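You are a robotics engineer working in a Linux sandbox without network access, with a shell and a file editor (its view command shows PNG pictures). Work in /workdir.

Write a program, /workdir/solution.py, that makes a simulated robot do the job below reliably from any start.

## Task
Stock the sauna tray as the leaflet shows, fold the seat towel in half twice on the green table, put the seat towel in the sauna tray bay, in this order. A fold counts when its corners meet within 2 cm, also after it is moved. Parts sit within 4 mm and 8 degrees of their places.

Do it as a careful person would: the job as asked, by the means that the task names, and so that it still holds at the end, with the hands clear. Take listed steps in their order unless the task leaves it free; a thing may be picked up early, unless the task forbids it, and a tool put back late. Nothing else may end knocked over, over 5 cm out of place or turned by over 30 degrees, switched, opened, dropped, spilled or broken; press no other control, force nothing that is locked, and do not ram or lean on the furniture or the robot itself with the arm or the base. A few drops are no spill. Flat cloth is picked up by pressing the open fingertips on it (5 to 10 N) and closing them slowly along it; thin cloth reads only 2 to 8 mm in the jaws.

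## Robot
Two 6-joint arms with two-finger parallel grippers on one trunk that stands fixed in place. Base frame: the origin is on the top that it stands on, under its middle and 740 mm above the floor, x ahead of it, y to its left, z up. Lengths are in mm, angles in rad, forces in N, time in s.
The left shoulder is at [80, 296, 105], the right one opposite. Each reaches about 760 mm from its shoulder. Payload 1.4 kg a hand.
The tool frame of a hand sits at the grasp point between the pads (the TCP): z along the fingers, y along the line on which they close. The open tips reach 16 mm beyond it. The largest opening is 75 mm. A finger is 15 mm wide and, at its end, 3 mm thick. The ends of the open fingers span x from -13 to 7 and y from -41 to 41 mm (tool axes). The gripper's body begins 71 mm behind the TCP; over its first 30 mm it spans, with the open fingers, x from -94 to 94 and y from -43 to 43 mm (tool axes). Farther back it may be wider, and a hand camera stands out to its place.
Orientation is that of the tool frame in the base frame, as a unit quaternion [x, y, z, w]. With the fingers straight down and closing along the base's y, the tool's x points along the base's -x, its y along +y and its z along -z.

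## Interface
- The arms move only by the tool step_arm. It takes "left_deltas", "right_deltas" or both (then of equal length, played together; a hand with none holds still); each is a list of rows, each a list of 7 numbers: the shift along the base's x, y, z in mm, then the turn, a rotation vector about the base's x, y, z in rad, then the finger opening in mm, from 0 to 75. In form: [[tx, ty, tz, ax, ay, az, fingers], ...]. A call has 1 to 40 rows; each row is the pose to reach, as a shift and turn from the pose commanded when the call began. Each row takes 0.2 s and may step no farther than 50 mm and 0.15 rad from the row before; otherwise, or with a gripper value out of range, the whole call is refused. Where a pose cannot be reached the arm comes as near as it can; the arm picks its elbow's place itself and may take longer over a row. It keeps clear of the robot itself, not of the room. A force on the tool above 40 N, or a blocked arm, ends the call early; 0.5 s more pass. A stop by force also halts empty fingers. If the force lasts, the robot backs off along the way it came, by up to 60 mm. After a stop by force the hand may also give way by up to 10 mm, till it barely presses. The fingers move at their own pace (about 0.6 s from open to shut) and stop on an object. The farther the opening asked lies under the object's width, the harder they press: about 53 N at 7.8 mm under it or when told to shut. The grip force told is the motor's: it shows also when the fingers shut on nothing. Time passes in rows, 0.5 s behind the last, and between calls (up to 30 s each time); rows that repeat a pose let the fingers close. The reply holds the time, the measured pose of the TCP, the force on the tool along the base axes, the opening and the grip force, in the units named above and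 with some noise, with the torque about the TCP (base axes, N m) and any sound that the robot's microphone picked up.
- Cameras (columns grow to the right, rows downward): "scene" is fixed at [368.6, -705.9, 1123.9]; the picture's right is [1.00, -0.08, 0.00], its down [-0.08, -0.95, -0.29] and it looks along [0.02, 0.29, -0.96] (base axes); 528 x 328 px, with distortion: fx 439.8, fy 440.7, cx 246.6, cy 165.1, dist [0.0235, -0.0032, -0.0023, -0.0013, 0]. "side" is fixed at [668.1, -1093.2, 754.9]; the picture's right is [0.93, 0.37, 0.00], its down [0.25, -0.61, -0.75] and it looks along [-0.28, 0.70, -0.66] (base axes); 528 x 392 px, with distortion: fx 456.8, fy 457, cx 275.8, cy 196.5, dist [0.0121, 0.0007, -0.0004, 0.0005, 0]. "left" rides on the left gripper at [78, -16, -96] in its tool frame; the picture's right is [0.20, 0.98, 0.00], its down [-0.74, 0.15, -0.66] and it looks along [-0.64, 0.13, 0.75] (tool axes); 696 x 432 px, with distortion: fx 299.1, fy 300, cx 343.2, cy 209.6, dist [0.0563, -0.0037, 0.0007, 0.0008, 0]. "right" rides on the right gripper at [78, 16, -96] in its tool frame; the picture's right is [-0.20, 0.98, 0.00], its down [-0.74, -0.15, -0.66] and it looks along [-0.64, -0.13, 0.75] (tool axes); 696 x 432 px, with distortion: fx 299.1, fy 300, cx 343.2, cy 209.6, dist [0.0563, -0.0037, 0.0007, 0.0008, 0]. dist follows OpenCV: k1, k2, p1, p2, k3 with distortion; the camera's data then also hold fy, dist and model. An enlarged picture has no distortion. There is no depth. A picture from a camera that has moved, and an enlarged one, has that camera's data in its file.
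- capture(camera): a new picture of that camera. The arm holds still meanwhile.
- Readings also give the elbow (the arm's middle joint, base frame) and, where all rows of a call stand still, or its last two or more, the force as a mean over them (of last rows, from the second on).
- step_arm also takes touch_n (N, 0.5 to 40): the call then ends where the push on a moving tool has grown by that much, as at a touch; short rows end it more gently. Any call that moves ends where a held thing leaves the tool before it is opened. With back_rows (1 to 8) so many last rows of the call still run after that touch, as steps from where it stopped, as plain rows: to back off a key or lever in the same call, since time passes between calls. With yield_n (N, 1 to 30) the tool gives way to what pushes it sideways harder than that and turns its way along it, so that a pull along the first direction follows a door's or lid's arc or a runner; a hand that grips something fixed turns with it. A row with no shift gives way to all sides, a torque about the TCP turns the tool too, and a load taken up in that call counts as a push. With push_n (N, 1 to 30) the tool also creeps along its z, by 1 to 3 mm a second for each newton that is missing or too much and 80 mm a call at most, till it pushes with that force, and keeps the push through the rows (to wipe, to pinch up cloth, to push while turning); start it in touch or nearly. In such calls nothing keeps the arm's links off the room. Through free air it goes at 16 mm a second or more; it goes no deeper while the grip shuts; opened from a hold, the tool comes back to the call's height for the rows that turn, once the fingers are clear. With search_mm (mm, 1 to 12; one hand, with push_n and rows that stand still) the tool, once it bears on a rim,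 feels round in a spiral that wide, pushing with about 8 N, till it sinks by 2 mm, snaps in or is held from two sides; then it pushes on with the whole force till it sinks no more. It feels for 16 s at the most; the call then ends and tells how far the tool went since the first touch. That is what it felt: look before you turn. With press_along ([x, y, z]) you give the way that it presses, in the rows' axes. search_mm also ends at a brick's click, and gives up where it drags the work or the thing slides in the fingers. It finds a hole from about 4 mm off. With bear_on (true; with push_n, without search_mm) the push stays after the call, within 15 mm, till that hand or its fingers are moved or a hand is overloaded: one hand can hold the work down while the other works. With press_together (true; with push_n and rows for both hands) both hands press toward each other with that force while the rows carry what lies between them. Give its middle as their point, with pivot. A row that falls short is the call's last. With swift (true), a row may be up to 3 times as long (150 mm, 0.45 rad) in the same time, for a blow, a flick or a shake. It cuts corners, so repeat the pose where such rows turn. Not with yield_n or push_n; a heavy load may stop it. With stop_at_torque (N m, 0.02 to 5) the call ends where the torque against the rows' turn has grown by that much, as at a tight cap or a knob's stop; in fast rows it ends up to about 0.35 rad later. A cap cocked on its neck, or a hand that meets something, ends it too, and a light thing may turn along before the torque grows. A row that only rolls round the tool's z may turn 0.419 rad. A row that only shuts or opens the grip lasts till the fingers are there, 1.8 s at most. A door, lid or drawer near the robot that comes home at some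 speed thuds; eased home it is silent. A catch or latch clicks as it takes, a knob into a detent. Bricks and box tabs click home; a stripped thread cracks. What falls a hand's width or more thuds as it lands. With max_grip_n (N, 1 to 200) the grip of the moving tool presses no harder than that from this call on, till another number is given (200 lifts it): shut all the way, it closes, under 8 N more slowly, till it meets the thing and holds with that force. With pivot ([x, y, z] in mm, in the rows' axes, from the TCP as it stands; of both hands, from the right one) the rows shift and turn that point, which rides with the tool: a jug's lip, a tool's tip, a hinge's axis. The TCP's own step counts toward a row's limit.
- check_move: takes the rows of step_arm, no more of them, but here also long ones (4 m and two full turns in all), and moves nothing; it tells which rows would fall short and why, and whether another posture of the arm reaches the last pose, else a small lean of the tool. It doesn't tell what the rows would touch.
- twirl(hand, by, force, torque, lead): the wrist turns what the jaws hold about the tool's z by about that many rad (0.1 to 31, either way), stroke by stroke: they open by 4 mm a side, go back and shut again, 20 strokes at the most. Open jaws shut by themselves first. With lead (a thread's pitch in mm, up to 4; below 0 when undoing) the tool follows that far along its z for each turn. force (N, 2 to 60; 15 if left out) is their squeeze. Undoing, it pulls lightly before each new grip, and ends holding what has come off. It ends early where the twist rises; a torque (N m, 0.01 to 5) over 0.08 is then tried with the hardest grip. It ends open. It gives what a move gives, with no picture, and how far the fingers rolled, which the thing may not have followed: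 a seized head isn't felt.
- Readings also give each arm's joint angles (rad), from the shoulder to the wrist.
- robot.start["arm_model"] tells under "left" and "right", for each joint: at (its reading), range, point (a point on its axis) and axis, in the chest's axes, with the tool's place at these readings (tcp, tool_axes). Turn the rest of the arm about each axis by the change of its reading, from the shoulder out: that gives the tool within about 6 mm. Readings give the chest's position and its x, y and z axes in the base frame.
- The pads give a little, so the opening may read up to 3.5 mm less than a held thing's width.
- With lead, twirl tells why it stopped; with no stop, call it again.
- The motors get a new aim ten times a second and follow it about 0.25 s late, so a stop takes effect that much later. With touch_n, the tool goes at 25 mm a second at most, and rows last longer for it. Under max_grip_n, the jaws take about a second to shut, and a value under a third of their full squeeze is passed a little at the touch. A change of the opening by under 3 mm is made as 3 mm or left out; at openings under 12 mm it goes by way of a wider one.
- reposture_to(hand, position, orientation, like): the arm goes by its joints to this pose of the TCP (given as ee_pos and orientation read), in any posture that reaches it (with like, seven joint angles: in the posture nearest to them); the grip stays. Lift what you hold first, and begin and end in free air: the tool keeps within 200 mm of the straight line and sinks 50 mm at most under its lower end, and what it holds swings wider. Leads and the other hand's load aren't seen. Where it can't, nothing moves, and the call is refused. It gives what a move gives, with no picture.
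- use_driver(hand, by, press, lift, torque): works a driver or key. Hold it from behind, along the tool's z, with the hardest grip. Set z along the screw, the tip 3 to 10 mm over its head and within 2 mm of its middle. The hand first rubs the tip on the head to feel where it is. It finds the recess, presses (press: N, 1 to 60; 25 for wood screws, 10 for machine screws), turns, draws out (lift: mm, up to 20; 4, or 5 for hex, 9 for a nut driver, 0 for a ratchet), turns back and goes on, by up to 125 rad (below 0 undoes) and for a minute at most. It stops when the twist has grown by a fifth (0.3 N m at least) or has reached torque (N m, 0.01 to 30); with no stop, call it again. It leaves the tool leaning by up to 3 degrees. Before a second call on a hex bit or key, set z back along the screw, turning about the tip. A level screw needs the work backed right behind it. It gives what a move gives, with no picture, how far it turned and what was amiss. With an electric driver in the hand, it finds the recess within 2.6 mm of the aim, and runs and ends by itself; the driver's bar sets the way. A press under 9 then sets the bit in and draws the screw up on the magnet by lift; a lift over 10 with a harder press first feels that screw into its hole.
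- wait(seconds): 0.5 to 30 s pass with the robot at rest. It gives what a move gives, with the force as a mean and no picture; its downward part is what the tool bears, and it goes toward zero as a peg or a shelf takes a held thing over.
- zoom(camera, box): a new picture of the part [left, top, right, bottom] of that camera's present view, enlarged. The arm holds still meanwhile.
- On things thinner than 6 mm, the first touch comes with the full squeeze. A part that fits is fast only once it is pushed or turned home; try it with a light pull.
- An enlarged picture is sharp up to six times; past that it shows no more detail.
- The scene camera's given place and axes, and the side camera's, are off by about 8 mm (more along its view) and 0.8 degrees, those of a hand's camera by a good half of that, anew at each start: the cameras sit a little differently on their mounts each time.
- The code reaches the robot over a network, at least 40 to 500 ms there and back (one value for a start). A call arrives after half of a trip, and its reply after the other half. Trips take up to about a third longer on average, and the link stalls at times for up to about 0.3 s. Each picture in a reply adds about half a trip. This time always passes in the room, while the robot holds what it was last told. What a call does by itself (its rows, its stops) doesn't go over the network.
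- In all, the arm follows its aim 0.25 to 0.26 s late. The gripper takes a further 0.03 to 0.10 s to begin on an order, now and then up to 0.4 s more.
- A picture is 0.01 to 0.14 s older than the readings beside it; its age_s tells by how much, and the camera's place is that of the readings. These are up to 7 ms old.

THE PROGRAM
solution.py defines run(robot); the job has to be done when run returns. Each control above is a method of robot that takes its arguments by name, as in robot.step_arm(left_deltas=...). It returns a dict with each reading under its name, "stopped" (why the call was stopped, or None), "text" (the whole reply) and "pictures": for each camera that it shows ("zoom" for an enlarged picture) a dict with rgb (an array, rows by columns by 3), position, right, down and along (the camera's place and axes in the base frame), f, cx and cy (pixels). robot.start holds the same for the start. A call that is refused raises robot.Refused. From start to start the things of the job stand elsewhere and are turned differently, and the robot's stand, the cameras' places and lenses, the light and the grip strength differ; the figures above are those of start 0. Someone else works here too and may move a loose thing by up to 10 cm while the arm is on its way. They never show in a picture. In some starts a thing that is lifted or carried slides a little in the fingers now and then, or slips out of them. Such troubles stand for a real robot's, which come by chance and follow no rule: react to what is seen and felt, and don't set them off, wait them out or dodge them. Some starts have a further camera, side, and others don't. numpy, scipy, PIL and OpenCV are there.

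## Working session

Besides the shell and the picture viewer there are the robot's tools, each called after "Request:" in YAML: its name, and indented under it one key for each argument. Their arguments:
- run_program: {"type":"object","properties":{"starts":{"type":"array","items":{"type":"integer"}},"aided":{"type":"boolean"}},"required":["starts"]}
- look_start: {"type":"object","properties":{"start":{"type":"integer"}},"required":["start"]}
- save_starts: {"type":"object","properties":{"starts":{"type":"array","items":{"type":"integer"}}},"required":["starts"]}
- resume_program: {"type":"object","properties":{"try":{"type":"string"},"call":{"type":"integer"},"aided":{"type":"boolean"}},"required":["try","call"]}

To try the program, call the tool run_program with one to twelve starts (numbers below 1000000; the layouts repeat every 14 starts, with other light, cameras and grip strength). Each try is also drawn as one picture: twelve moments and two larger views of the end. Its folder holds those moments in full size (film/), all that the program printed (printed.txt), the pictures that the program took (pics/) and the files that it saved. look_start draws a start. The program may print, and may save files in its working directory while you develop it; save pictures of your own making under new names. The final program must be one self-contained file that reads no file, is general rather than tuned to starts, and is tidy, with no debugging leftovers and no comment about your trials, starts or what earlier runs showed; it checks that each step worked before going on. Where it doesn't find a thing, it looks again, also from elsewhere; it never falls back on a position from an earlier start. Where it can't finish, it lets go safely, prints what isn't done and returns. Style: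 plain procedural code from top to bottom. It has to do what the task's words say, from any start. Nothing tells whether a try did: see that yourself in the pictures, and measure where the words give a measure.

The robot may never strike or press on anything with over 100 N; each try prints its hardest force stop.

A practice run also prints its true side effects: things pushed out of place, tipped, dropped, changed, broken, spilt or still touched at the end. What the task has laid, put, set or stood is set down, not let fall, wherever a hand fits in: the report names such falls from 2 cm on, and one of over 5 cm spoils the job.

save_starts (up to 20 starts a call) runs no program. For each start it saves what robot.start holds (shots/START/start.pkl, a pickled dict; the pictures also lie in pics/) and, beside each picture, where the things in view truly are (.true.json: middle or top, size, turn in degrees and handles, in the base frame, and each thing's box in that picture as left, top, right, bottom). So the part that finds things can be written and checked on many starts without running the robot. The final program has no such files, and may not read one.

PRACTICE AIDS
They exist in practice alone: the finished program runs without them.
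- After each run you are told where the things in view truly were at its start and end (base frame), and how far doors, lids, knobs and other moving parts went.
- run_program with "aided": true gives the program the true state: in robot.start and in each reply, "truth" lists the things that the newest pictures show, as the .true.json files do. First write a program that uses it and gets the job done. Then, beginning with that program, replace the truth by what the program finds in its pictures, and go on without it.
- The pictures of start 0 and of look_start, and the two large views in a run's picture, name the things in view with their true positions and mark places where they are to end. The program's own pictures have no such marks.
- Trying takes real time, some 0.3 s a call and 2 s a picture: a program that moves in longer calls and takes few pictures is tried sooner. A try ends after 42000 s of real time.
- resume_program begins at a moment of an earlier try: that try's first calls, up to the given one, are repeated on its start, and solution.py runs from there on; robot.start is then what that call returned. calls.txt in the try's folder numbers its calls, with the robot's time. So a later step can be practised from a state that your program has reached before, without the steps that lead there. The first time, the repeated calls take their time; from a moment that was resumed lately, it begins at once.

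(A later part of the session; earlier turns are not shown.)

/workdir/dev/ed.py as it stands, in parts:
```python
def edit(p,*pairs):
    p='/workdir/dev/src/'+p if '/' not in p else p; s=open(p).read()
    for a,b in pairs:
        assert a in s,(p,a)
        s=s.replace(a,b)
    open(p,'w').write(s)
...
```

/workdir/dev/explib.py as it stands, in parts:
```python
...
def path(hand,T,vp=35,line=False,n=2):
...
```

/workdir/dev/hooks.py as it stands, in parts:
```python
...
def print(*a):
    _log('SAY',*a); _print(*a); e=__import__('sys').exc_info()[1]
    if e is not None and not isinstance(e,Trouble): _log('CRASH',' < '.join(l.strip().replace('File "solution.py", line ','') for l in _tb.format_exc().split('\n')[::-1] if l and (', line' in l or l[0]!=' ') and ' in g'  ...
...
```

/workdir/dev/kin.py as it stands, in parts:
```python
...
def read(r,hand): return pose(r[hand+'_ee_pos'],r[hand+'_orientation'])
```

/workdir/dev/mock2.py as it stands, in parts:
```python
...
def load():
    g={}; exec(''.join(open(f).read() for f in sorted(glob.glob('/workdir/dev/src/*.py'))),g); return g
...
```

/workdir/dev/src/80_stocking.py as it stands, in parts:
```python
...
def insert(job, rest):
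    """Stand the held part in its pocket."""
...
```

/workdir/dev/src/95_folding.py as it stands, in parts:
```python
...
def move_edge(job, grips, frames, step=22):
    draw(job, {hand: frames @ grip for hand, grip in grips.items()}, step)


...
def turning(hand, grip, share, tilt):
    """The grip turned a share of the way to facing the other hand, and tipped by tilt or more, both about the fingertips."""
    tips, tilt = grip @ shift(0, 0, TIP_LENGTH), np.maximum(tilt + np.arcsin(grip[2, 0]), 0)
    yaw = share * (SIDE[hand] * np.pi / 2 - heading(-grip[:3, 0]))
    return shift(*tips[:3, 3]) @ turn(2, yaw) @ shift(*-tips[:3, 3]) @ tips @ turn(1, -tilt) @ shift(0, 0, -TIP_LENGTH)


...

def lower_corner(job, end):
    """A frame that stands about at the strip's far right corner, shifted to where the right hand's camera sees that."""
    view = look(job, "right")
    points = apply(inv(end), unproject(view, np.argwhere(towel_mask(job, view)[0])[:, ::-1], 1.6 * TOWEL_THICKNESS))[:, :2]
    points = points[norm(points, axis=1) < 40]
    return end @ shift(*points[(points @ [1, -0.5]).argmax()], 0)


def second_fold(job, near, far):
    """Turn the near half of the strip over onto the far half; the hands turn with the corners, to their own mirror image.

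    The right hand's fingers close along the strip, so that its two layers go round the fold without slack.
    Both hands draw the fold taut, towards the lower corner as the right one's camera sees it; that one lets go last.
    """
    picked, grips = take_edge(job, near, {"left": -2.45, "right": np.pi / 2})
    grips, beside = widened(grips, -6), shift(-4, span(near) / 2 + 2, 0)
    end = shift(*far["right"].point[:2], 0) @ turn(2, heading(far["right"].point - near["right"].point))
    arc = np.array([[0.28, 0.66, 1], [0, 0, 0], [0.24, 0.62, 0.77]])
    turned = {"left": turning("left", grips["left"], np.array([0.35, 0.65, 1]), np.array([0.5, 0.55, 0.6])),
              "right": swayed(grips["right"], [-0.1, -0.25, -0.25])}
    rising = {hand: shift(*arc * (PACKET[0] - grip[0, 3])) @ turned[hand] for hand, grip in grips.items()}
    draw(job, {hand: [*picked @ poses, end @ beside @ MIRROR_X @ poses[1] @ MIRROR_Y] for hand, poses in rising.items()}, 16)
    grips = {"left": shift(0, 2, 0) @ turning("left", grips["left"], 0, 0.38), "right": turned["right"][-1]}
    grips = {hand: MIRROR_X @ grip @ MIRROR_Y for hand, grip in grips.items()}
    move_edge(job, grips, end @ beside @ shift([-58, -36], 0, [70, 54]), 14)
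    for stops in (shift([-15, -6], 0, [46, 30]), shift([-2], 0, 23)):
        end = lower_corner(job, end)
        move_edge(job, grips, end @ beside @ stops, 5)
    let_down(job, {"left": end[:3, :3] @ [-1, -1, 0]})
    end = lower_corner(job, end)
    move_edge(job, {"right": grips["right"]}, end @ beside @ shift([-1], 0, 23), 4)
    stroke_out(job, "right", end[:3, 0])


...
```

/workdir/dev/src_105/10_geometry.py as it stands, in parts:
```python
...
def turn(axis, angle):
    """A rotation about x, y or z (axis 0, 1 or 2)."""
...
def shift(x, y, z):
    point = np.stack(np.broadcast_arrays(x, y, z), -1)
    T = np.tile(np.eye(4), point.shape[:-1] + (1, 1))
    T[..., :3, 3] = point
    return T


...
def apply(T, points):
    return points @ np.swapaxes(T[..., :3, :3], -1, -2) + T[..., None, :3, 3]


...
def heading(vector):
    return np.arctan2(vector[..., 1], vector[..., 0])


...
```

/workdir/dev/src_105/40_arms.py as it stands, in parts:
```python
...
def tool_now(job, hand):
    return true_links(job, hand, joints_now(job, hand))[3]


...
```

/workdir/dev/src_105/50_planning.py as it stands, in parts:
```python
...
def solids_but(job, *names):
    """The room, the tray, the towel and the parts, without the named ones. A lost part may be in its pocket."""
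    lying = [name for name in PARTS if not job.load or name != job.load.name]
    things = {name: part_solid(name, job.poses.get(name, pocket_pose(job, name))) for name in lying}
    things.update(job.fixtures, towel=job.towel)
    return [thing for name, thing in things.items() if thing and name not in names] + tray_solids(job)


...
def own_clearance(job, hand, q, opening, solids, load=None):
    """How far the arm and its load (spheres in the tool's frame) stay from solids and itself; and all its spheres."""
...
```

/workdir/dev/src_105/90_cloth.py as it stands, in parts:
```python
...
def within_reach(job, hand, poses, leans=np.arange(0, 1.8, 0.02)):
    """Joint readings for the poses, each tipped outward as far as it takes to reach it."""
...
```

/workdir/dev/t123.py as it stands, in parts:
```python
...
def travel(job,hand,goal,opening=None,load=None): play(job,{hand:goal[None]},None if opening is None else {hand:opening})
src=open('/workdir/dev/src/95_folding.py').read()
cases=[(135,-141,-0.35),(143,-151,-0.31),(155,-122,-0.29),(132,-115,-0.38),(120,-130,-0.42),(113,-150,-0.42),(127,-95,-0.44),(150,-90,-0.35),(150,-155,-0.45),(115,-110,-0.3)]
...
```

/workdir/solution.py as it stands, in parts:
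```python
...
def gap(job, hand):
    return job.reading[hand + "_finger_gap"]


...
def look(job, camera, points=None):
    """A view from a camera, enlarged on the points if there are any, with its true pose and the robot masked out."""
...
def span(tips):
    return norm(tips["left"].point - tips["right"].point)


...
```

```bash
cd /workdir/dev; for f in x9.py x10.py x11.py x12.py; do echo "== $f"; head -30 $f | cut -c1-200; done; grep -E "SECOND_FOLD|PREPARE_DESK|STOCK|STOW|FIRST_FOLD|END" ../runs/100_start207/log.txt; sed -n '/^def prepare_desk/,/^def holds/p' src/90_cloth.py
```

```text
== x9.py

def _main(robot):
    job=_auto(robot); job.folds=2
    out=unit((tool_now(job,'right')-tool_now(job,'left'))[:3,3]*[1,1,0])
    draw(job,{h:[shift(*-20*out)@tool_now(job,h)] for h in SIDE},5)
    rec=_pk.load(open('/workdir/runs/066_start136/rec.pkl','rb'))
    corner=[e[2] for e in rec['events'] if e[0]=='corner' and e[1]==719][-1]
    station=true_links(job,'right',np.delete(rec['calls'][717][2]['right_joint angles'],2))[3]
    smooth_fold(job,-out,corner,station)
    inspect_fold(job)
== x10.py

def _corner_pics(job,point):
    look(job,'right',point+grid([-50,50],[-50,50],[0,25])); _report(job,'now',job.bench)
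_wrap('let_down',lambda r,job,inw:_corner_pics(job,tool_now(job,'right')[:3,3]*[1,1,0]+job.bench[:3,:3]@[15,-10,0]))
def _main(robot):
    job=_auto(robot); job.folds=1
    second_fold(job,*inspect_fold(job))
    job.folds=2
    inspect_fold(job)
_ld=let_down
def let_down(job,inwards):
    if list(inwards)!=['right']: return _ld(job,inwards)
    out=-inwards['right']; tool=tool_now(job,'right'); z=23 if _D.t<750 else 17
    tip=(tool@shift(0,0,16))[2,3]
    op=np.r_[np.linspace(14,44,4),[44]*10]; d=np.r_[(op[:4]-4)/2,np.linspace(24,75,10)]; dz=np.r_[0,0,0,0,np.linspace(0,z-tip,3),[z-tip]*7]
    P=shift(out[0]*d,out[1]*d,dz)@tool
    play(job,{'right':within_reach(job,'right',P[:4])},{'right':op[:4]}); _corner_pics(job,tool[:3,3]*[1,1,0]+20*out)
    play(job,{'right':within_reach(job,'right',P[4:])},{'right':op[4:]})
    glide(job,{'right':[shift(0,0,40)@P[-1]]},14)
    _corner_pics(job,tool[:3,3]*[1,1,0]+20*out)
== x11.py

def _state(job,F,label):
    look(job,'right',tool_now(job,'right')[:3,3]+grid([-70,70],[-70,70],[-25,10])); t=_D.fresh.get('seat towel'); C=np.array(t['own_corners'])
    if not hasattr(_D,'order'):
        o=np.argsort(C[:,2]); lo=o[:2][np.argsort((C[o[:2]]@F[:3,0]))]; _D.order=[*lo,o[3],o[2]]
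    c=apply(inv(F),C[_D.order]); T=tool_now(job,'right'); s=-np.sign(T[:3,1]@F[:3,0]); tip=(inv(F)@T@shift(0,s*gap(job,'right')/2,16))[:3,3]
    _print(label,' | '.join('%4.0f %3.0f %2.0f'%tuple(x) for x in c),' tip %4.0f %3.0f %4.1f'%tuple(tip),'F',_f(job.reading['right_force'],0))
def _main(robot):
    job=_auto(robot); k=_next(); tool=tool_now(job,'right')
    out=job.bench[:3,:3]@[np.cos(0.07),np.sin(0.07),0]; F=shift(*(tool@shift(0,0,16))[:2,3],0)@turn(2,heading(out))
    _state(job,F,'start')
    lengths=np.arange(5,76,5.); tip=(tool@shift(0,0,16))[2,3]
    drops=np.interp(lengths,*[([22,35],[0,19-tip]),([5,15],[0,25-tip]),([5,15],[0,22-tip]),([5,15],[0,28-tip])][k%4])
    P=shift(*np.outer(out[:2],lengths),drops)@tool; op=np.minimum(4+2*lengths,44)
    for a,b in ((0,2),(2,4),(4,6),(6,8),(8,10),(10,12),(12,15)):
        play(job,{'right':within_reach(job,'right',P[a:b])},{'right':op[a:b]}); _state(job,F,'%5d'%lengths[b-1])
    glide(job,{'right':[shift(0,0,30)@P[-1],shift(0,0,30)@P[7]]},14); _state(job,F,'  end')
== x12.py

def _rock(job,hand,tip,yaw,depth):
    hs=[]
    for pleat in (9,-2.7,9,-2.7):
        plan=plan_pinches(job,hand,tip,[yaw],depth,0,pleat)[0]
        press_down(job,hand,plan.poses[0],plan.openings[0])
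        tips=apply(tool_now(job,hand),np.array([[0,s*plan.openings[0]/2,16] for s in (1,-1)]))
        hs.append(tips[:,2].min()); _print('  rock',hand,pleat,_f(tips[:,2],1),'F',_f(job.reading[hand+'_force'],0))
    return hs[1]-hs[0]
def take_tip(job, hand, tip, yaw, sheets=1):
    for depth in np.array([26, 33, 40]) + 5 * tip.layers:
        tip = closer_look(job, hand, tip, yaw)
        plan = plan_pinches(job, hand, tip, yaw + YAW_PLAY, depth)[0]
        t=_rock(job,hand,tip,plan.yaw,depth); _print('PILE',hand,'%.1f'%t,'square',tip.square)
        plan = plan_pinches(job, hand, tip, plan.yaw + YAW_PLAY, depth, 0, np.clip(t-2.2,0,9))[0]
        pinch(job, plan); _print('gap',gap(job,hand))
        if holds_cloth(job, hand, sheets):
            job.arms[hand].sheets = sheets
            return plan
        release(job, hand)
    raise Trouble("the fingers missed the towel")
def _main(robot):
    job=_auto(robot); place_frames(job)
    for edge in islice(towel_outlines(job), 2): pass
    plans = choose_pinches(job, edge)
    for plan in plans:
        take_tip(job, plan.hand, plan.tip, plan.yaw)
    lay_out(job, [plan.hand for plan in plans])
    for edge in islice(towel_outlines(job), 1):
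        corners = corners_of(edge, job.desk, -1)
53 t92 STOCK pumice stone
74 t126 STOCK nail brush
95 t161 STOCK soap
181 t287 STOCK sand timer
221 t360 STOCK tar bottle
241 t394 STOCK birch bottle
263 t433 STOCK honey bottle
285 t470 STOCK lotion bottle
305 t501 PREPARE_DESK
407 t699 FIRST_FOLD
449 t772 SECOND_FOLD
493 t854 STOW
525 t913 END cpu 115 rss 466 8
def prepare_desk(job):
    """Look round the table in front of the robot, learn the left arm's errors, and choose where to work.

    The towel is spread on the desk, and folded on the bench; the x of both frames points away from the robot.
    """
    overlook(job, "right", places_round((300, 120), 150, 150))
    note_room(job, look(job, "right"))
    calibrate_left(job, np.array([330, -150, 0]))
    job.wall_foot = job.wall_foot[::4]
    feel_table(job, "left", places_round((200, 70), 120, 20))
    job.towel = None
    place_frames(job)


def place_frames(job):
    job.desk = roomiest(job, np.arange(130, 171, 10), np.arange(-160, -79, 10), [0.1, 0.2, 0.3],
                        {"left": [(70, 150, 16, -2.5, 0, 0), (310, 170, 40, -1.05, 0.3, 0)],
                         "right": [(70, -150, 16, -1.4, 0, 0), (310, -170, 40, 1.05, 0.3, 0)]}, 15)
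    job.bench = roomiest(job, np.arange(80, 161, 8), np.arange(-160, -79, 8), np.arange(-0.55, -0.24, 0.05),
                         {"left": [(24, 26, 34, -0.93, 0.35, -0.16), (24, 177, 23, -2.3, 0.47, -0.36),
                                   (318, 197, 45, -0.55, 0.38, 0.3), (305, 207, 111, -0.55, 0.38, 0.3)],
                          "right": [(-20, 22, 64, 1.57, 0.1, 0.1), (55, 23, 40, 1.57, 0.2, 0.27), (325, 42, 40, 1.57, 0.2, -0.07)]}, 30)


def holds_cloth(job, hand, sheets=1):
```

View /workdir/runs/105_start343/film.png

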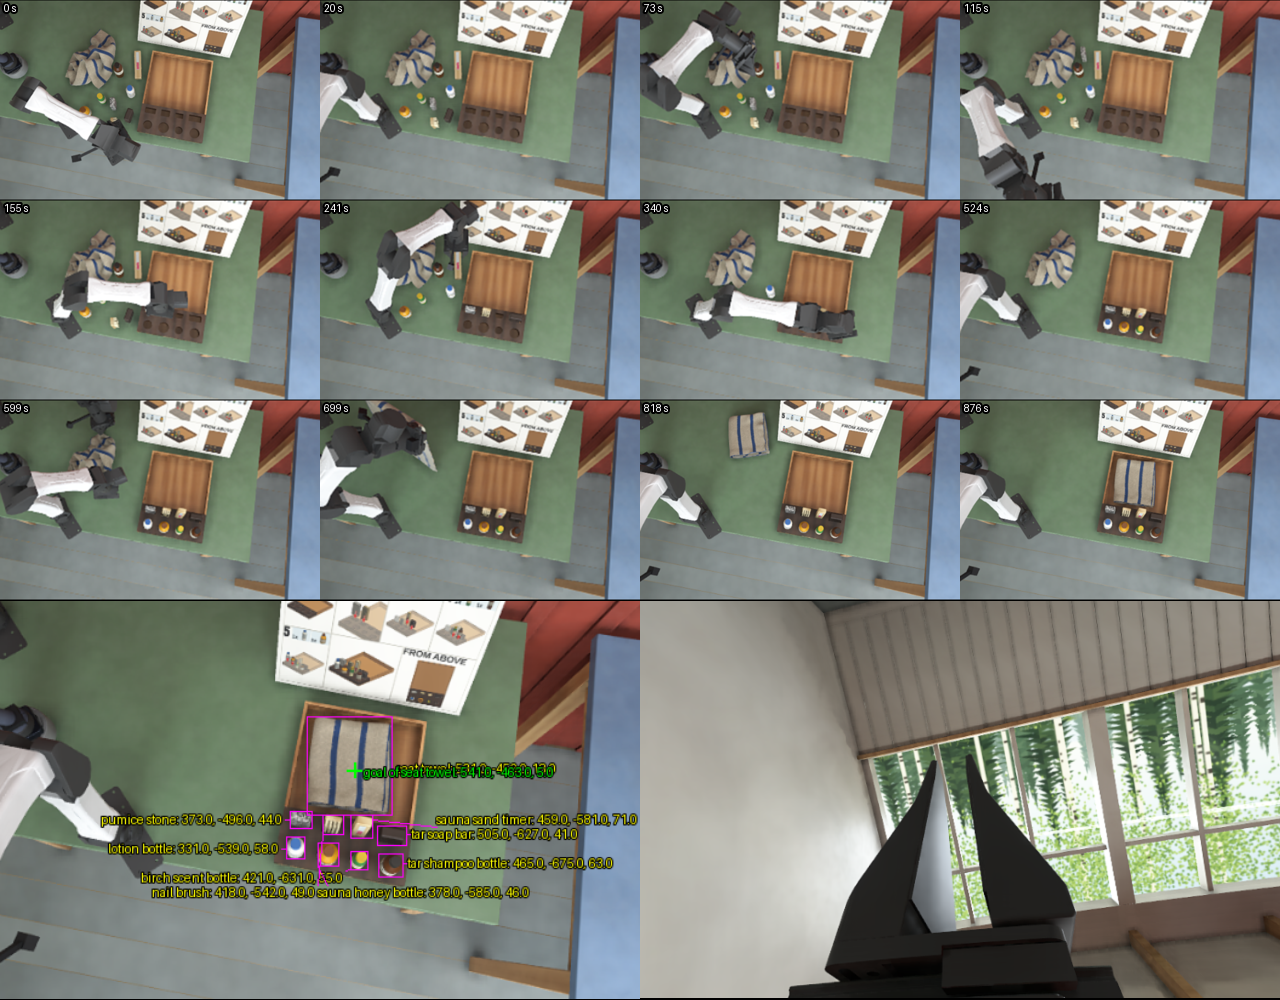

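```bash
cd /workdir/dev; cat > t195.py <<'E'
import glob,re,numpy as np
for f in sorted(glob.glob('/workdir/runs/08[6-9]_*/log.txt')+glob.glob('/workdir/runs/100_*/log.txt')):
    L=open(f).read().split('\n')
    k=[i for i,l in enumerate(L) if 'SECOND_FOLD' in l]
    if not k: continue
    k=k[-1]
    P=lambda l:np.float64(l.split('corner')[1].split()[:2])
    c=[l for l in L[:k] if ' corner ' in l][-4:]
    nl,nr,fl,fr=map(P,c)
    x=(fr-nr)/np.linalg.norm(fr-nr); y=np.array([-x[1],x[0]])
    T=[l for l in L[k:] if 'outline' in l and 'TRUE' in l and ' s' in l.split('TRUE')[0]]
    s=''
    if T:
        C=np.array([np.float64(p.split()[:3]) for p in T[0].split('TRUE')[1].split('|')])
        T0=[l for l in L[:k] if 'outline' in l and 'TRUE' in l][-1]
        C0=np.array([np.float64(p.split()[:3]) for p in T0.split('TRUE')[1].split('|')])
        up=np.argsort(C0[:,:2]@x)
        d=C[up[:2],:2].mean(0)-C[up[2:],:2].mean(0); s='u %5.1f v %5.1f'%(d@x,d@y)
    print(f.split('/')[-2],'wn %.0f wf %.0f D %4.0f'%((nl-nr)@y,(fl-fr)@y,(nl-fl)@y),'skew n %4.0f f %4.0f'%((nl-nr)@x,(fl-fr)@x),''.join('s' if 'square' in l else 'B' for l in c),s)
E
python t195.py; grep -A42 SECOND_FOLD ../runs/100_start207/log.txt | cut -c1-150; ls ../runs/105_start343
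```

```text
086_start197 wn 197 wf 194 D    3 skew n   -0 f   -5 ssss u  -2.9 v   0.5
086_start203 wn 200 wf 196 D    4 skew n   -4 f   -8 ssss u   0.7 v   2.4
086_start205 wn 198 wf 195 D    4 skew n   -2 f   -6 ssss u  -2.6 v  -3.1
086_start207 wn 200 wf 197 D    3 skew n   -1 f   -3 ssss u   4.1 v   6.7
086_start208 wn 198 wf 193 D    5 skew n   -2 f   -5 ssss u  -1.4 v  10.1
087_start198 wn 200 wf 199 D    2 skew n   -7 f   -3 ssss u  -1.3 v   6.0
087_start199 wn 201 wf 198 D    3 skew n    1 f   -9 ssss u  -2.0 v   2.4
087_start202 wn 200 wf 195 D    5 skew n   -1 f   -8 ssss u  -3.1 v  -4.1
087_start210 wn 197 wf 195 D    2 skew n   -4 f  -16 ssss u  -8.4 v  -4.5
087_start229 wn 202 wf 199 D    3 skew n   -2 f   -2 ssss u  -4.7 v   2.4
087_start243 wn 200 wf 198 D    2 skew n   -4 f   -6 ssss u  -3.7 v  -3.0
088_start195 wn 200 wf 194 D    6 skew n   -2 f   -9 ssss u  -0.6 v  -1.3
088_start206 wn 197 wf 193 D    4 skew n   -6 f   -8 ssss u  -2.3 v   4.5
088_start211 wn 199 wf 195 D    3 skew n    2 f   -7 ssss u  -1.3 v   3.3
088_start214 wn 198 wf 185 D   13 skew n   -3 f    3 BssB u  -2.9 v   0.5
088_start219 wn 199 wf 192 D    7 skew n   -0 f   -5 ssss u  -3.8 v   0.1
088_start221 wn 199 wf 197 D    2 skew n   -3 f   -8 ssss u  -2.6 v   1.1
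088_start222 wn 198 wf 199 D   -1 skew n   -5 f  -15 ssss u  -3.1 v  -1.5
088_start224 wn 203 wf 192 D   11 skew n   -4 f   -5 ssss u  -5.1 v   0.4
088_start257 wn 199 wf 187 D   12 skew n    4 f   -2 sssB u  -5.5 v  -4.6
100_start207 wn 198 wf 193 D    5 skew n    2 f   -6 ssss u  -1.6 v  -1.6
100_start225 wn 198 wf 194 D    4 skew n   -5 f   -5 ssss u  -5.8 v  -5.6
100_start227 wn 202 wf 197 D    5 skew n   -4 f   -9 ssss u  -1.5 v  -1.7
100_start230 wn 200 wf 198 D    1 skew n   -4 f  -13 ssss u  -3.5 v  -7.3
100_start232 wn 195 wf 196 D   -1 skew n  -17 f  -11 sBss u  -6.0 v  -3.7
100_start234 wn 200 wf 200 D   -0 skew n   -5 f  -10 ssss u  -3.8 v  -2.6
100_start313 wn 201 wf 192 D    9 skew n   -2 f   -5 ssss u  -9.2 v  -5.5
100_start321 wn 199 wf 198 D    1 skew n   -1 f   -3 ssss u  -4.8 v  -5.3
449 t772 SECOND_FOLD
449 t772 TAKE_TIP left
450 t777   step l 20 d 56.3 -114.8 -159.7 at 224 88 128 F -0 -0 -1 gap 74.6 0.1  
451 t778   step l 1 d -2.6 -8.9 -10.1 at 222 78 117 F 0 1 0 gap 74.6 0.1  
452 t779   step l 3 d 0.6 0.4 -59.1 at 222 78 60 F 0 -0 0 gap 74.6 0.1  
453 t779  outline l453 800 TRUE 158 -119 15 | 473 -216 7 | 461 -214 3 | 148 -112 10 open 0.52
453 t779 CLOSER
453 t779  corner 203 70 square 91 runs [114  88] true#3 err 55.3 182.4 0.0
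453 t779 PINCH
454 t781   step l 4 d -8.2 -3.2 -32.7 at 214 75 27 F 1 -0 1 gap 56.4 0.2  
455 t783   step l 8 d 0.0 0.0 0.0 at 214 75 14 F -1 0 8 gap 56.4 0.2 {'push_n': 7} 
456 t785   step l 4 d 0.0 0.0 0.0 at 214 75 14 F -2 -0 9 gap 56.4 0.0 {'push_n': 7} 
457 t788   step l 11 d 6.8 -16.5 -3.1 at 222 59 10 F -1 1 6 gap 15.1 0.6 {'push_n': 7} 
458 t789   step l 3 d 1.8 -4.4 1.7 at 225 52 12 F 0 1 3 gap 5.2 36.1 {'max_grip_n': 200} 
458 t789 PINCHED left 5.2 2.4 -1.2 0.6 yaw -158 lean 18
459 t789 TOOK left []  gap 5.2
460 t793   step l 17 d 0.2 2.0 5.3 at 229 52 18 F -0 0 3 gap 4.9 35.0  
460 t793 TAKE_TIP right
461 t798   step r 20 d 508.3 147.2 -126.1 at 339 -408 206 F 0 0 1 gap 74.9 0.0  
462 t801   step r 16 d -195.0 327.7 -79.6 at 142 -80 126 F 1 1 0 gap 74.9 0.1  
463 t802   step r 3 d 1.6 0.1 -59.4 at 144 -80 68 F -0 0 0 gap 74.9 0.0  
464 t802  outline r464 643 TRUE 156 -113 14 | 471 -216 7 | 460 -214 3 | 146 -105 10 open 0.5
464 t802 CLOSER
464 t802  corner 144 -108 square 93 runs [160 220] true#3 err -2.2 -3.0 0.0
464 t802 PINCH
465 t805   step r 6 d 5.7 5.4 -30.5 at 151 -76 38 F -1 -0 0 gap 74.9 0.1  
466 t806   step r 1 d -1.2 2.0 -0.1 at 150 -74 36 F -0 -1 -0 gap 74.9 0.0  
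467 t808   step r 8 d 0.0 0.0 0.0 at 150 -74 25 F 1 -0 11 gap 74.9 0.1 {'push_n': 7} 
468 t809   step r 4 d 0.0 0.0 0.0 at 150 -74 25 F 1 0 7 gap 74.9 0.1 {'push_n': 7} 
469 t812   step r 11 d 24.0 -8.0 -1.0 at 173 -80 23 F -2 -1 7 gap 12.2 6.4 {'push_n': 7} 
470 t813   step r 3 d 4.7 -1.8 1.6 at 179 -82 24 F -2 1 5 gap 8.6 19.9 {'max_grip_n': 200} 
471 t814   step r 1 d 0.0 0.0 0.0 at 180 -82 25 F -1 1 5 gap 6.8 43.3 {'max_grip_n': 40} 
472 t815   step r 1 d 0.0 0.0 0.0 at 180 -82 25 F -1 1 6 gap 6.8 43.5 {'max_grip_n': 200} 
472 t815 PINCHED right 6.8 0.7 3.0 1.2 yaw 68 lean 22
473 t815 TOOK right [0 3] 18 8 -16 | 7 20 12 gap 6.8
474 t820   step l 20 d 153.0 -52.3 100.6 at 377 3 116 F -1 0 -1 gap 4.7 34.6  
474 t820   step r 20 d 151.7 -54.0 92.1 at 332 -138 115 F -1 -1 -1 gap 6.0 39.9  
475 t822   step l 10 d 43.1 -18.5 -7.4 at 420 -15 109 F -3 1 -1 gap 4.7 35.1  
475 t822   step r 10 d 30.3 -11.3 -11.0 at 362 -150 104 F -2 -1 -1 gap 6.0 39.5  
476 t826   step l 19 d 54.8 -17.0 -36.0 at 471 -33 73 F -2 1 -0 gap 4.7 34.9  
476 t826   step r 19 d 46.9 -16.4 -25.6 at 410 -166 79 F -1 -0 -1 gap 6.0 39.7  
477 t826 LOWER 465 -218
478 t830   step l 13 d 16.7 -4.6 -24.3 at 487 -39 50 F -4 1 -0 gap 4.7 34.7  
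calls.txt
film
film.png
pics
printed.txt
solution.py
```

```bash
cd /workdir/dev; cat > t196.py <<'E'
import sys,glob,pickle; sys.path.insert(0,'/workdir/dev')
from mock2 import *
g=load(); globals().update(g)
np.set_printoptions(precision=0,suppress=True)
for f in sorted(glob.glob('/workdir/runs/100_*/rec.pkl')+glob.glob('/workdir/runs/089_*/rec.pkl')):
    rec=pickle.load(open(f,'rb'))
    ks=[k for k in rec['states'] if k[1]=='let_down']
    n2=[k for k in rec['states'] if k[1]=='second_fold'][-1][0]
    k=[k for k in ks if k[0]>n2][0]
    job=SimpleNamespace(**pickle.loads(rec['states'][k]))
    steps=[i for i in range(n2,k[0]) if rec['calls'][i][0]=='step_arm']
    caps=[i for i in range(n2,k[0]) if rec['calls'][i][0]=='capture']
    job.reading=rec['calls'][steps[-1]][2]
    T=tool_now(job,'left'); y=job.bench[:3,1]; out=[]
    for d in (0,12):
        P=np.array([shift(*d*y)@T, shift(*d*y+[0,0,45])@T@shift(0,20,-20),shift(*d*y+[0,0,45])@T@shift(0,-20,-20)])
        out.append(own_clearance(job,'left',within_reach(job,'left',P),44,solids_but(job))[0])
    fl=[e[2] for e in rec['events'] if e[0]=='corner' and e[1]<=n2][-2].point
    job.reading=rec['calls'][caps[-2]-1][2]
    T=tool_now(job,'left'); cam=T@job.arms['left'].mount
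    c=apply(inv(cam),fl[None])[0]; t=apply(inv(cam),(T@shift(0,0,16))[None,:3,3])[0]
    B=inv(shift(*fl*[1,1,0])@turn(2,heading(job.bench[:3,0])))
    print(f.split('/')[-2],out,'corner px',c[:2]/c[2]*300+[343,210],'tips px',t[:2]/t[2]*300+[343,210],'cam',(B@cam)[:3,3],'tips',(B@T@shift(0,0,16))[:3,3])
E
timeout 100 python t196.py; sed -n '/^def look(/,/^def /p' src/*.py; grep -n "^SETBACKS" src/*.py
```

```text
100_start207 [array([55., 30., 39.]), array([43., 18., 53.])] corner px [455. 173.] tips px [332. 185.] cam [-157.   57.  117.] tips [-58. -36.  60.]
100_start225 [array([52., 36., 58.]), array([53., 44., 35.])] corner px [495. 171.] tips px [348. 182.] cam [-148.   41.  117.] tips [-62. -41.  61.]
100_start227 [array([31., 35., 52.]), array([35., 43., 42.])] corner px [490. 162.] tips px [355. 183.] cam [-150.   45.  117.] tips [-55. -39.  60.]
100_start230 [array([45., 33., 33.]), array([46., 40., 47.])] corner px [490. 141.] tips px [332. 178.] cam [-134.   45.  108.] tips [-48. -45.  62.]
100_start232 [array([35., 45., 56.]), array([38., 49., 36.])] corner px [493. 151.] tips px [341. 184.] cam [-143.   43.  109.] tips [-50. -46.  60.]
100_start234 [array([47., 37., 33.]), array([48., 43., 48.])] corner px [503. 160.] tips px [346. 187.] cam [-146.   38.  112.] tips [-53. -48.  61.]
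100_start313 [array([ 9., 30., 37.]), array([15., 28., 40.])] corner px [496. 178.] tips px [350. 181.] cam [-149.   40.  124.] tips [-60. -45.  60.]
100_start321 [array([37., 51., 38.]), array([50., 39., 51.])] corner px [482. 176.] tips px [342. 188.] cam [-152.   43.  113.] tips [-60. -40.  60.]
def look(job, camera, points=None):
    """A view from a camera, enlarged on the points if there are any, with its true pose and the robot masked out."""
    whole = job.cameras[camera]
    if points is None:
        view = make_view(job.robot.capture(camera=camera)["pictures"][camera], whole.green)
    else:
        whole.pose = job.scene_pose if camera == "scene" else tool_now(job, camera) @ mount(job, camera)
        pixels = np.clip(project(whole, points), 0, whole.size)
        half = whole.size / 2 * np.clip((np.ptp(pixels, axis=0) / whole.size).max(), 1 / 6, 1)
        middle = np.clip((pixels.min(0) + pixels.max(0)) / 2, half, whole.size - half)
        box = np.clip(np.r_[middle - half, middle + half], 0, np.tile(whole.size, 2)).tolist()
        view = make_view(job.robot.zoom(camera=camera, box=box)["pictures"]["zoom"], whole.green)
    view.pose = job.scene_pose if camera == "scene" else tool_now(job, camera) @ mount(job, camera)
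    if points is not None:
        view.scale = view.lens[0, 0] / norm(np.mean(points, 0) - view.pose[:3, 3])
    directions = unit(grid(*[(-1, 0, 1)] * 3))
    for hand in SIDE:
        pieces = body_now(job, hand)
        for balls in pieces[:5] if hand == camera else pieces:
            margin = 1.5 if hand == camera else 10
            hide(view, (balls[:, None, :3] + (balls[:, None, 3:] + margin) * directions).reshape(-1, 3))
    if job.tray is not None:
        view.bay = bay_pixels(view, job.tray)
    return view


# ---------------------------------------------------------------- keeping clear

# The robot lets its arms come no closer to each other than this.
ARM_GAP = 17


def solid(pose, size, radius=0.0):
src/40_arms.py:10:SETBACKS = (Trouble, ValueError, LookupError, cv2.error)
```

```bash
cd /workdir/dev; python - <<'E'
from ed import *
edit('95_folding.py',
('''def lower_corner(job, end):
    """A frame that stands about at the strip's far right corner, shifted to where the right hand's camera sees that."""
    view = look(job, "right")
''','''def lower_corner(job, hand, end):
    """A frame that stands about at a far corner of the strip, shifted to where the camera of the hand on that side sees it."""
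    view, outward = look(job, hand), {"left": [0.5, 1], "right": [1, -0.5]}[hand]
'''),
('''(points @ [1, -0.5]).argmax()''','''(points @ outward).argmax()'''),
('''    Both hands draw the fold taut, towards the lower corner as the right one's camera sees it; that one lets go last.''',
 '''    Both hands draw the fold taut, each towards the lower corner that its camera sees; the right one lets go last.'''),
('''shift(-4, span(near) / 2 + 2, 0)''','''shift(-5, span(near) / 2 - 1, 0)'''),
('''{"left": shift(0, 2, 0) @ turning(''','''{"left": turning('''),
('''    for stops in (shift([-15, -6], 0, [46, 30]), shift([-2], 0, 23)):
        end = lower_corner(job, end)
        move_edge(job, grips, end @ beside @ stops, 5)
''','''    crease = lower_corner(job, "left", end @ shift(0, span(near), 0))
    for stops in (shift([-15, -6], 0, [46, 30]), shift([-2], 0, 23)):
        end = lower_corner(job, "right", end)
        wider = np.clip((inv(end) @ crease)[1, 3] - span(near) + 4, -4, 16)
        move_edge(job, {**grips, "left": shift(0, wider, 0) @ grips["left"]}, end @ beside @ stops, 5)
'''),
('''    end = lower_corner(job, end)
''','''    end = lower_corner(job, "right", end)
'''))
E
cat > y7.py <<'E'

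_lc, _te = lower_corner, take_edge
_S = {}
def take_edge(job, corners, yaws):
    before = span(corners); r = _te(job, corners, yaws); _S["span"] = span(corners); _S["was"] = before
    return r
def lower_corner(job, hand, end):
    r = _lc(job, hand, end)
    if hand == "left": _S["c"] = r; _S["line"] = "span %.0f/%.0f" % (_S["was"], _S["span"])
    _S["line"] += " | %s %.1f %.1f w %.1f g %.1f %.1f" % (hand[0], *(inv(end) @ r)[:2, 3], (inv(r) @ _S["c"])[1, 3] - _S["span"] + 4 if hand == "right" else 0, gap(job, "left"), gap(job, "right"))
    if _S["line"].count("|") == 4: print(_S["line"])
    return r
E
cd /workdir; cat dev/src/*.py > solution.py; (cd dev; python names.py); cat dev/src/*.py dev/y7.py > solution.py; python -c "import solution"; sed -n '/^def lower_corner/,/^def inspect/p' dev/src/95_folding.py
```

```text
unused ['run'] twice ['i'] lines 2745
def lower_corner(job, hand, end):
    """A frame that stands about at a far corner of the strip, shifted to where the camera of the hand on that side sees it."""
    view, outward = look(job, hand), {"left": [0.5, 1], "right": [1, -0.5]}[hand]
    points = apply(inv(end), unproject(view, np.argwhere(towel_mask(job, view)[0])[:, ::-1], 1.6 * TOWEL_THICKNESS))[:, :2]
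    points = points[norm(points, axis=1) < 40]
    return end @ shift(*points[(points @ outward).argmax()], 0)


def second_fold(job, near, far):
    """Turn the near half of the strip over onto the far half; the hands turn with the corners, to their own mirror image.

    The right hand's fingers close along the strip, so that its two layers go round the fold without slack.
    Both hands draw the fold taut, each towards the lower corner that its camera sees; the right one lets go last.
    """
    picked, grips = take_edge(job, near, {"left": -2.45, "right": np.pi / 2})
    grips, beside = widened(grips, -6), shift(-5, span(near) / 2 - 1, 0)
    end = shift(*far["right"].point[:2], 0) @ turn(2, heading(far["right"].point - near["right"].point))
    arc = np.array([[0.28, 0.66, 1], [0, 0, 0], [0.24, 0.62, 0.77]])
    turned = {"left": turning("left", grips["left"], np.array([0.35, 0.65, 1]), np.array([0.5, 0.55, 0.6])),
              "right": swayed(grips["right"], [-0.1, -0.25, -0.25])}
    rising = {hand: shift(*arc * (PACKET[0] - grip[0, 3])) @ turned[hand] for hand, grip in grips.items()}
    draw(job, {hand: [*picked @ poses, end @ beside @ MIRROR_X @ poses[1] @ MIRROR_Y] for hand, poses in rising.items()}, 16)
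    grips = {"left": turning("left", grips["left"], 0, 0.38), "right": turned["right"][-1]}
    grips = {hand: MIRROR_X @ grip @ MIRROR_Y for hand, grip in grips.items()}
    move_edge(job, grips, end @ beside @ shift([-58, -36], 0, [70, 54]), 14)
    crease = lower_corner(job, "left", end @ shift(0, span(near), 0))
    for stops in (shift([-15, -6], 0, [46, 30]), shift([-2], 0, 23)):
        end = lower_corner(job, "right", end)
        wider = np.clip((inv(end) @ crease)[1, 3] - span(near) + 4, -4, 16)
        move_edge(job, {**grips, "left": shift(0, wider, 0) @ grips["left"]}, end @ beside @ stops, 5)
    let_down(job, {"left": end[:3, :3] @ [-1, -1, 0]})
    end = lower_corner(job, "right", end)
    move_edge(job, {"right": grips["right"]}, end @ beside @ shift([-1], 0, 23), 4)
    stroke_out(job, "right", end[:3, 0])


def inspect_fold(job):
```

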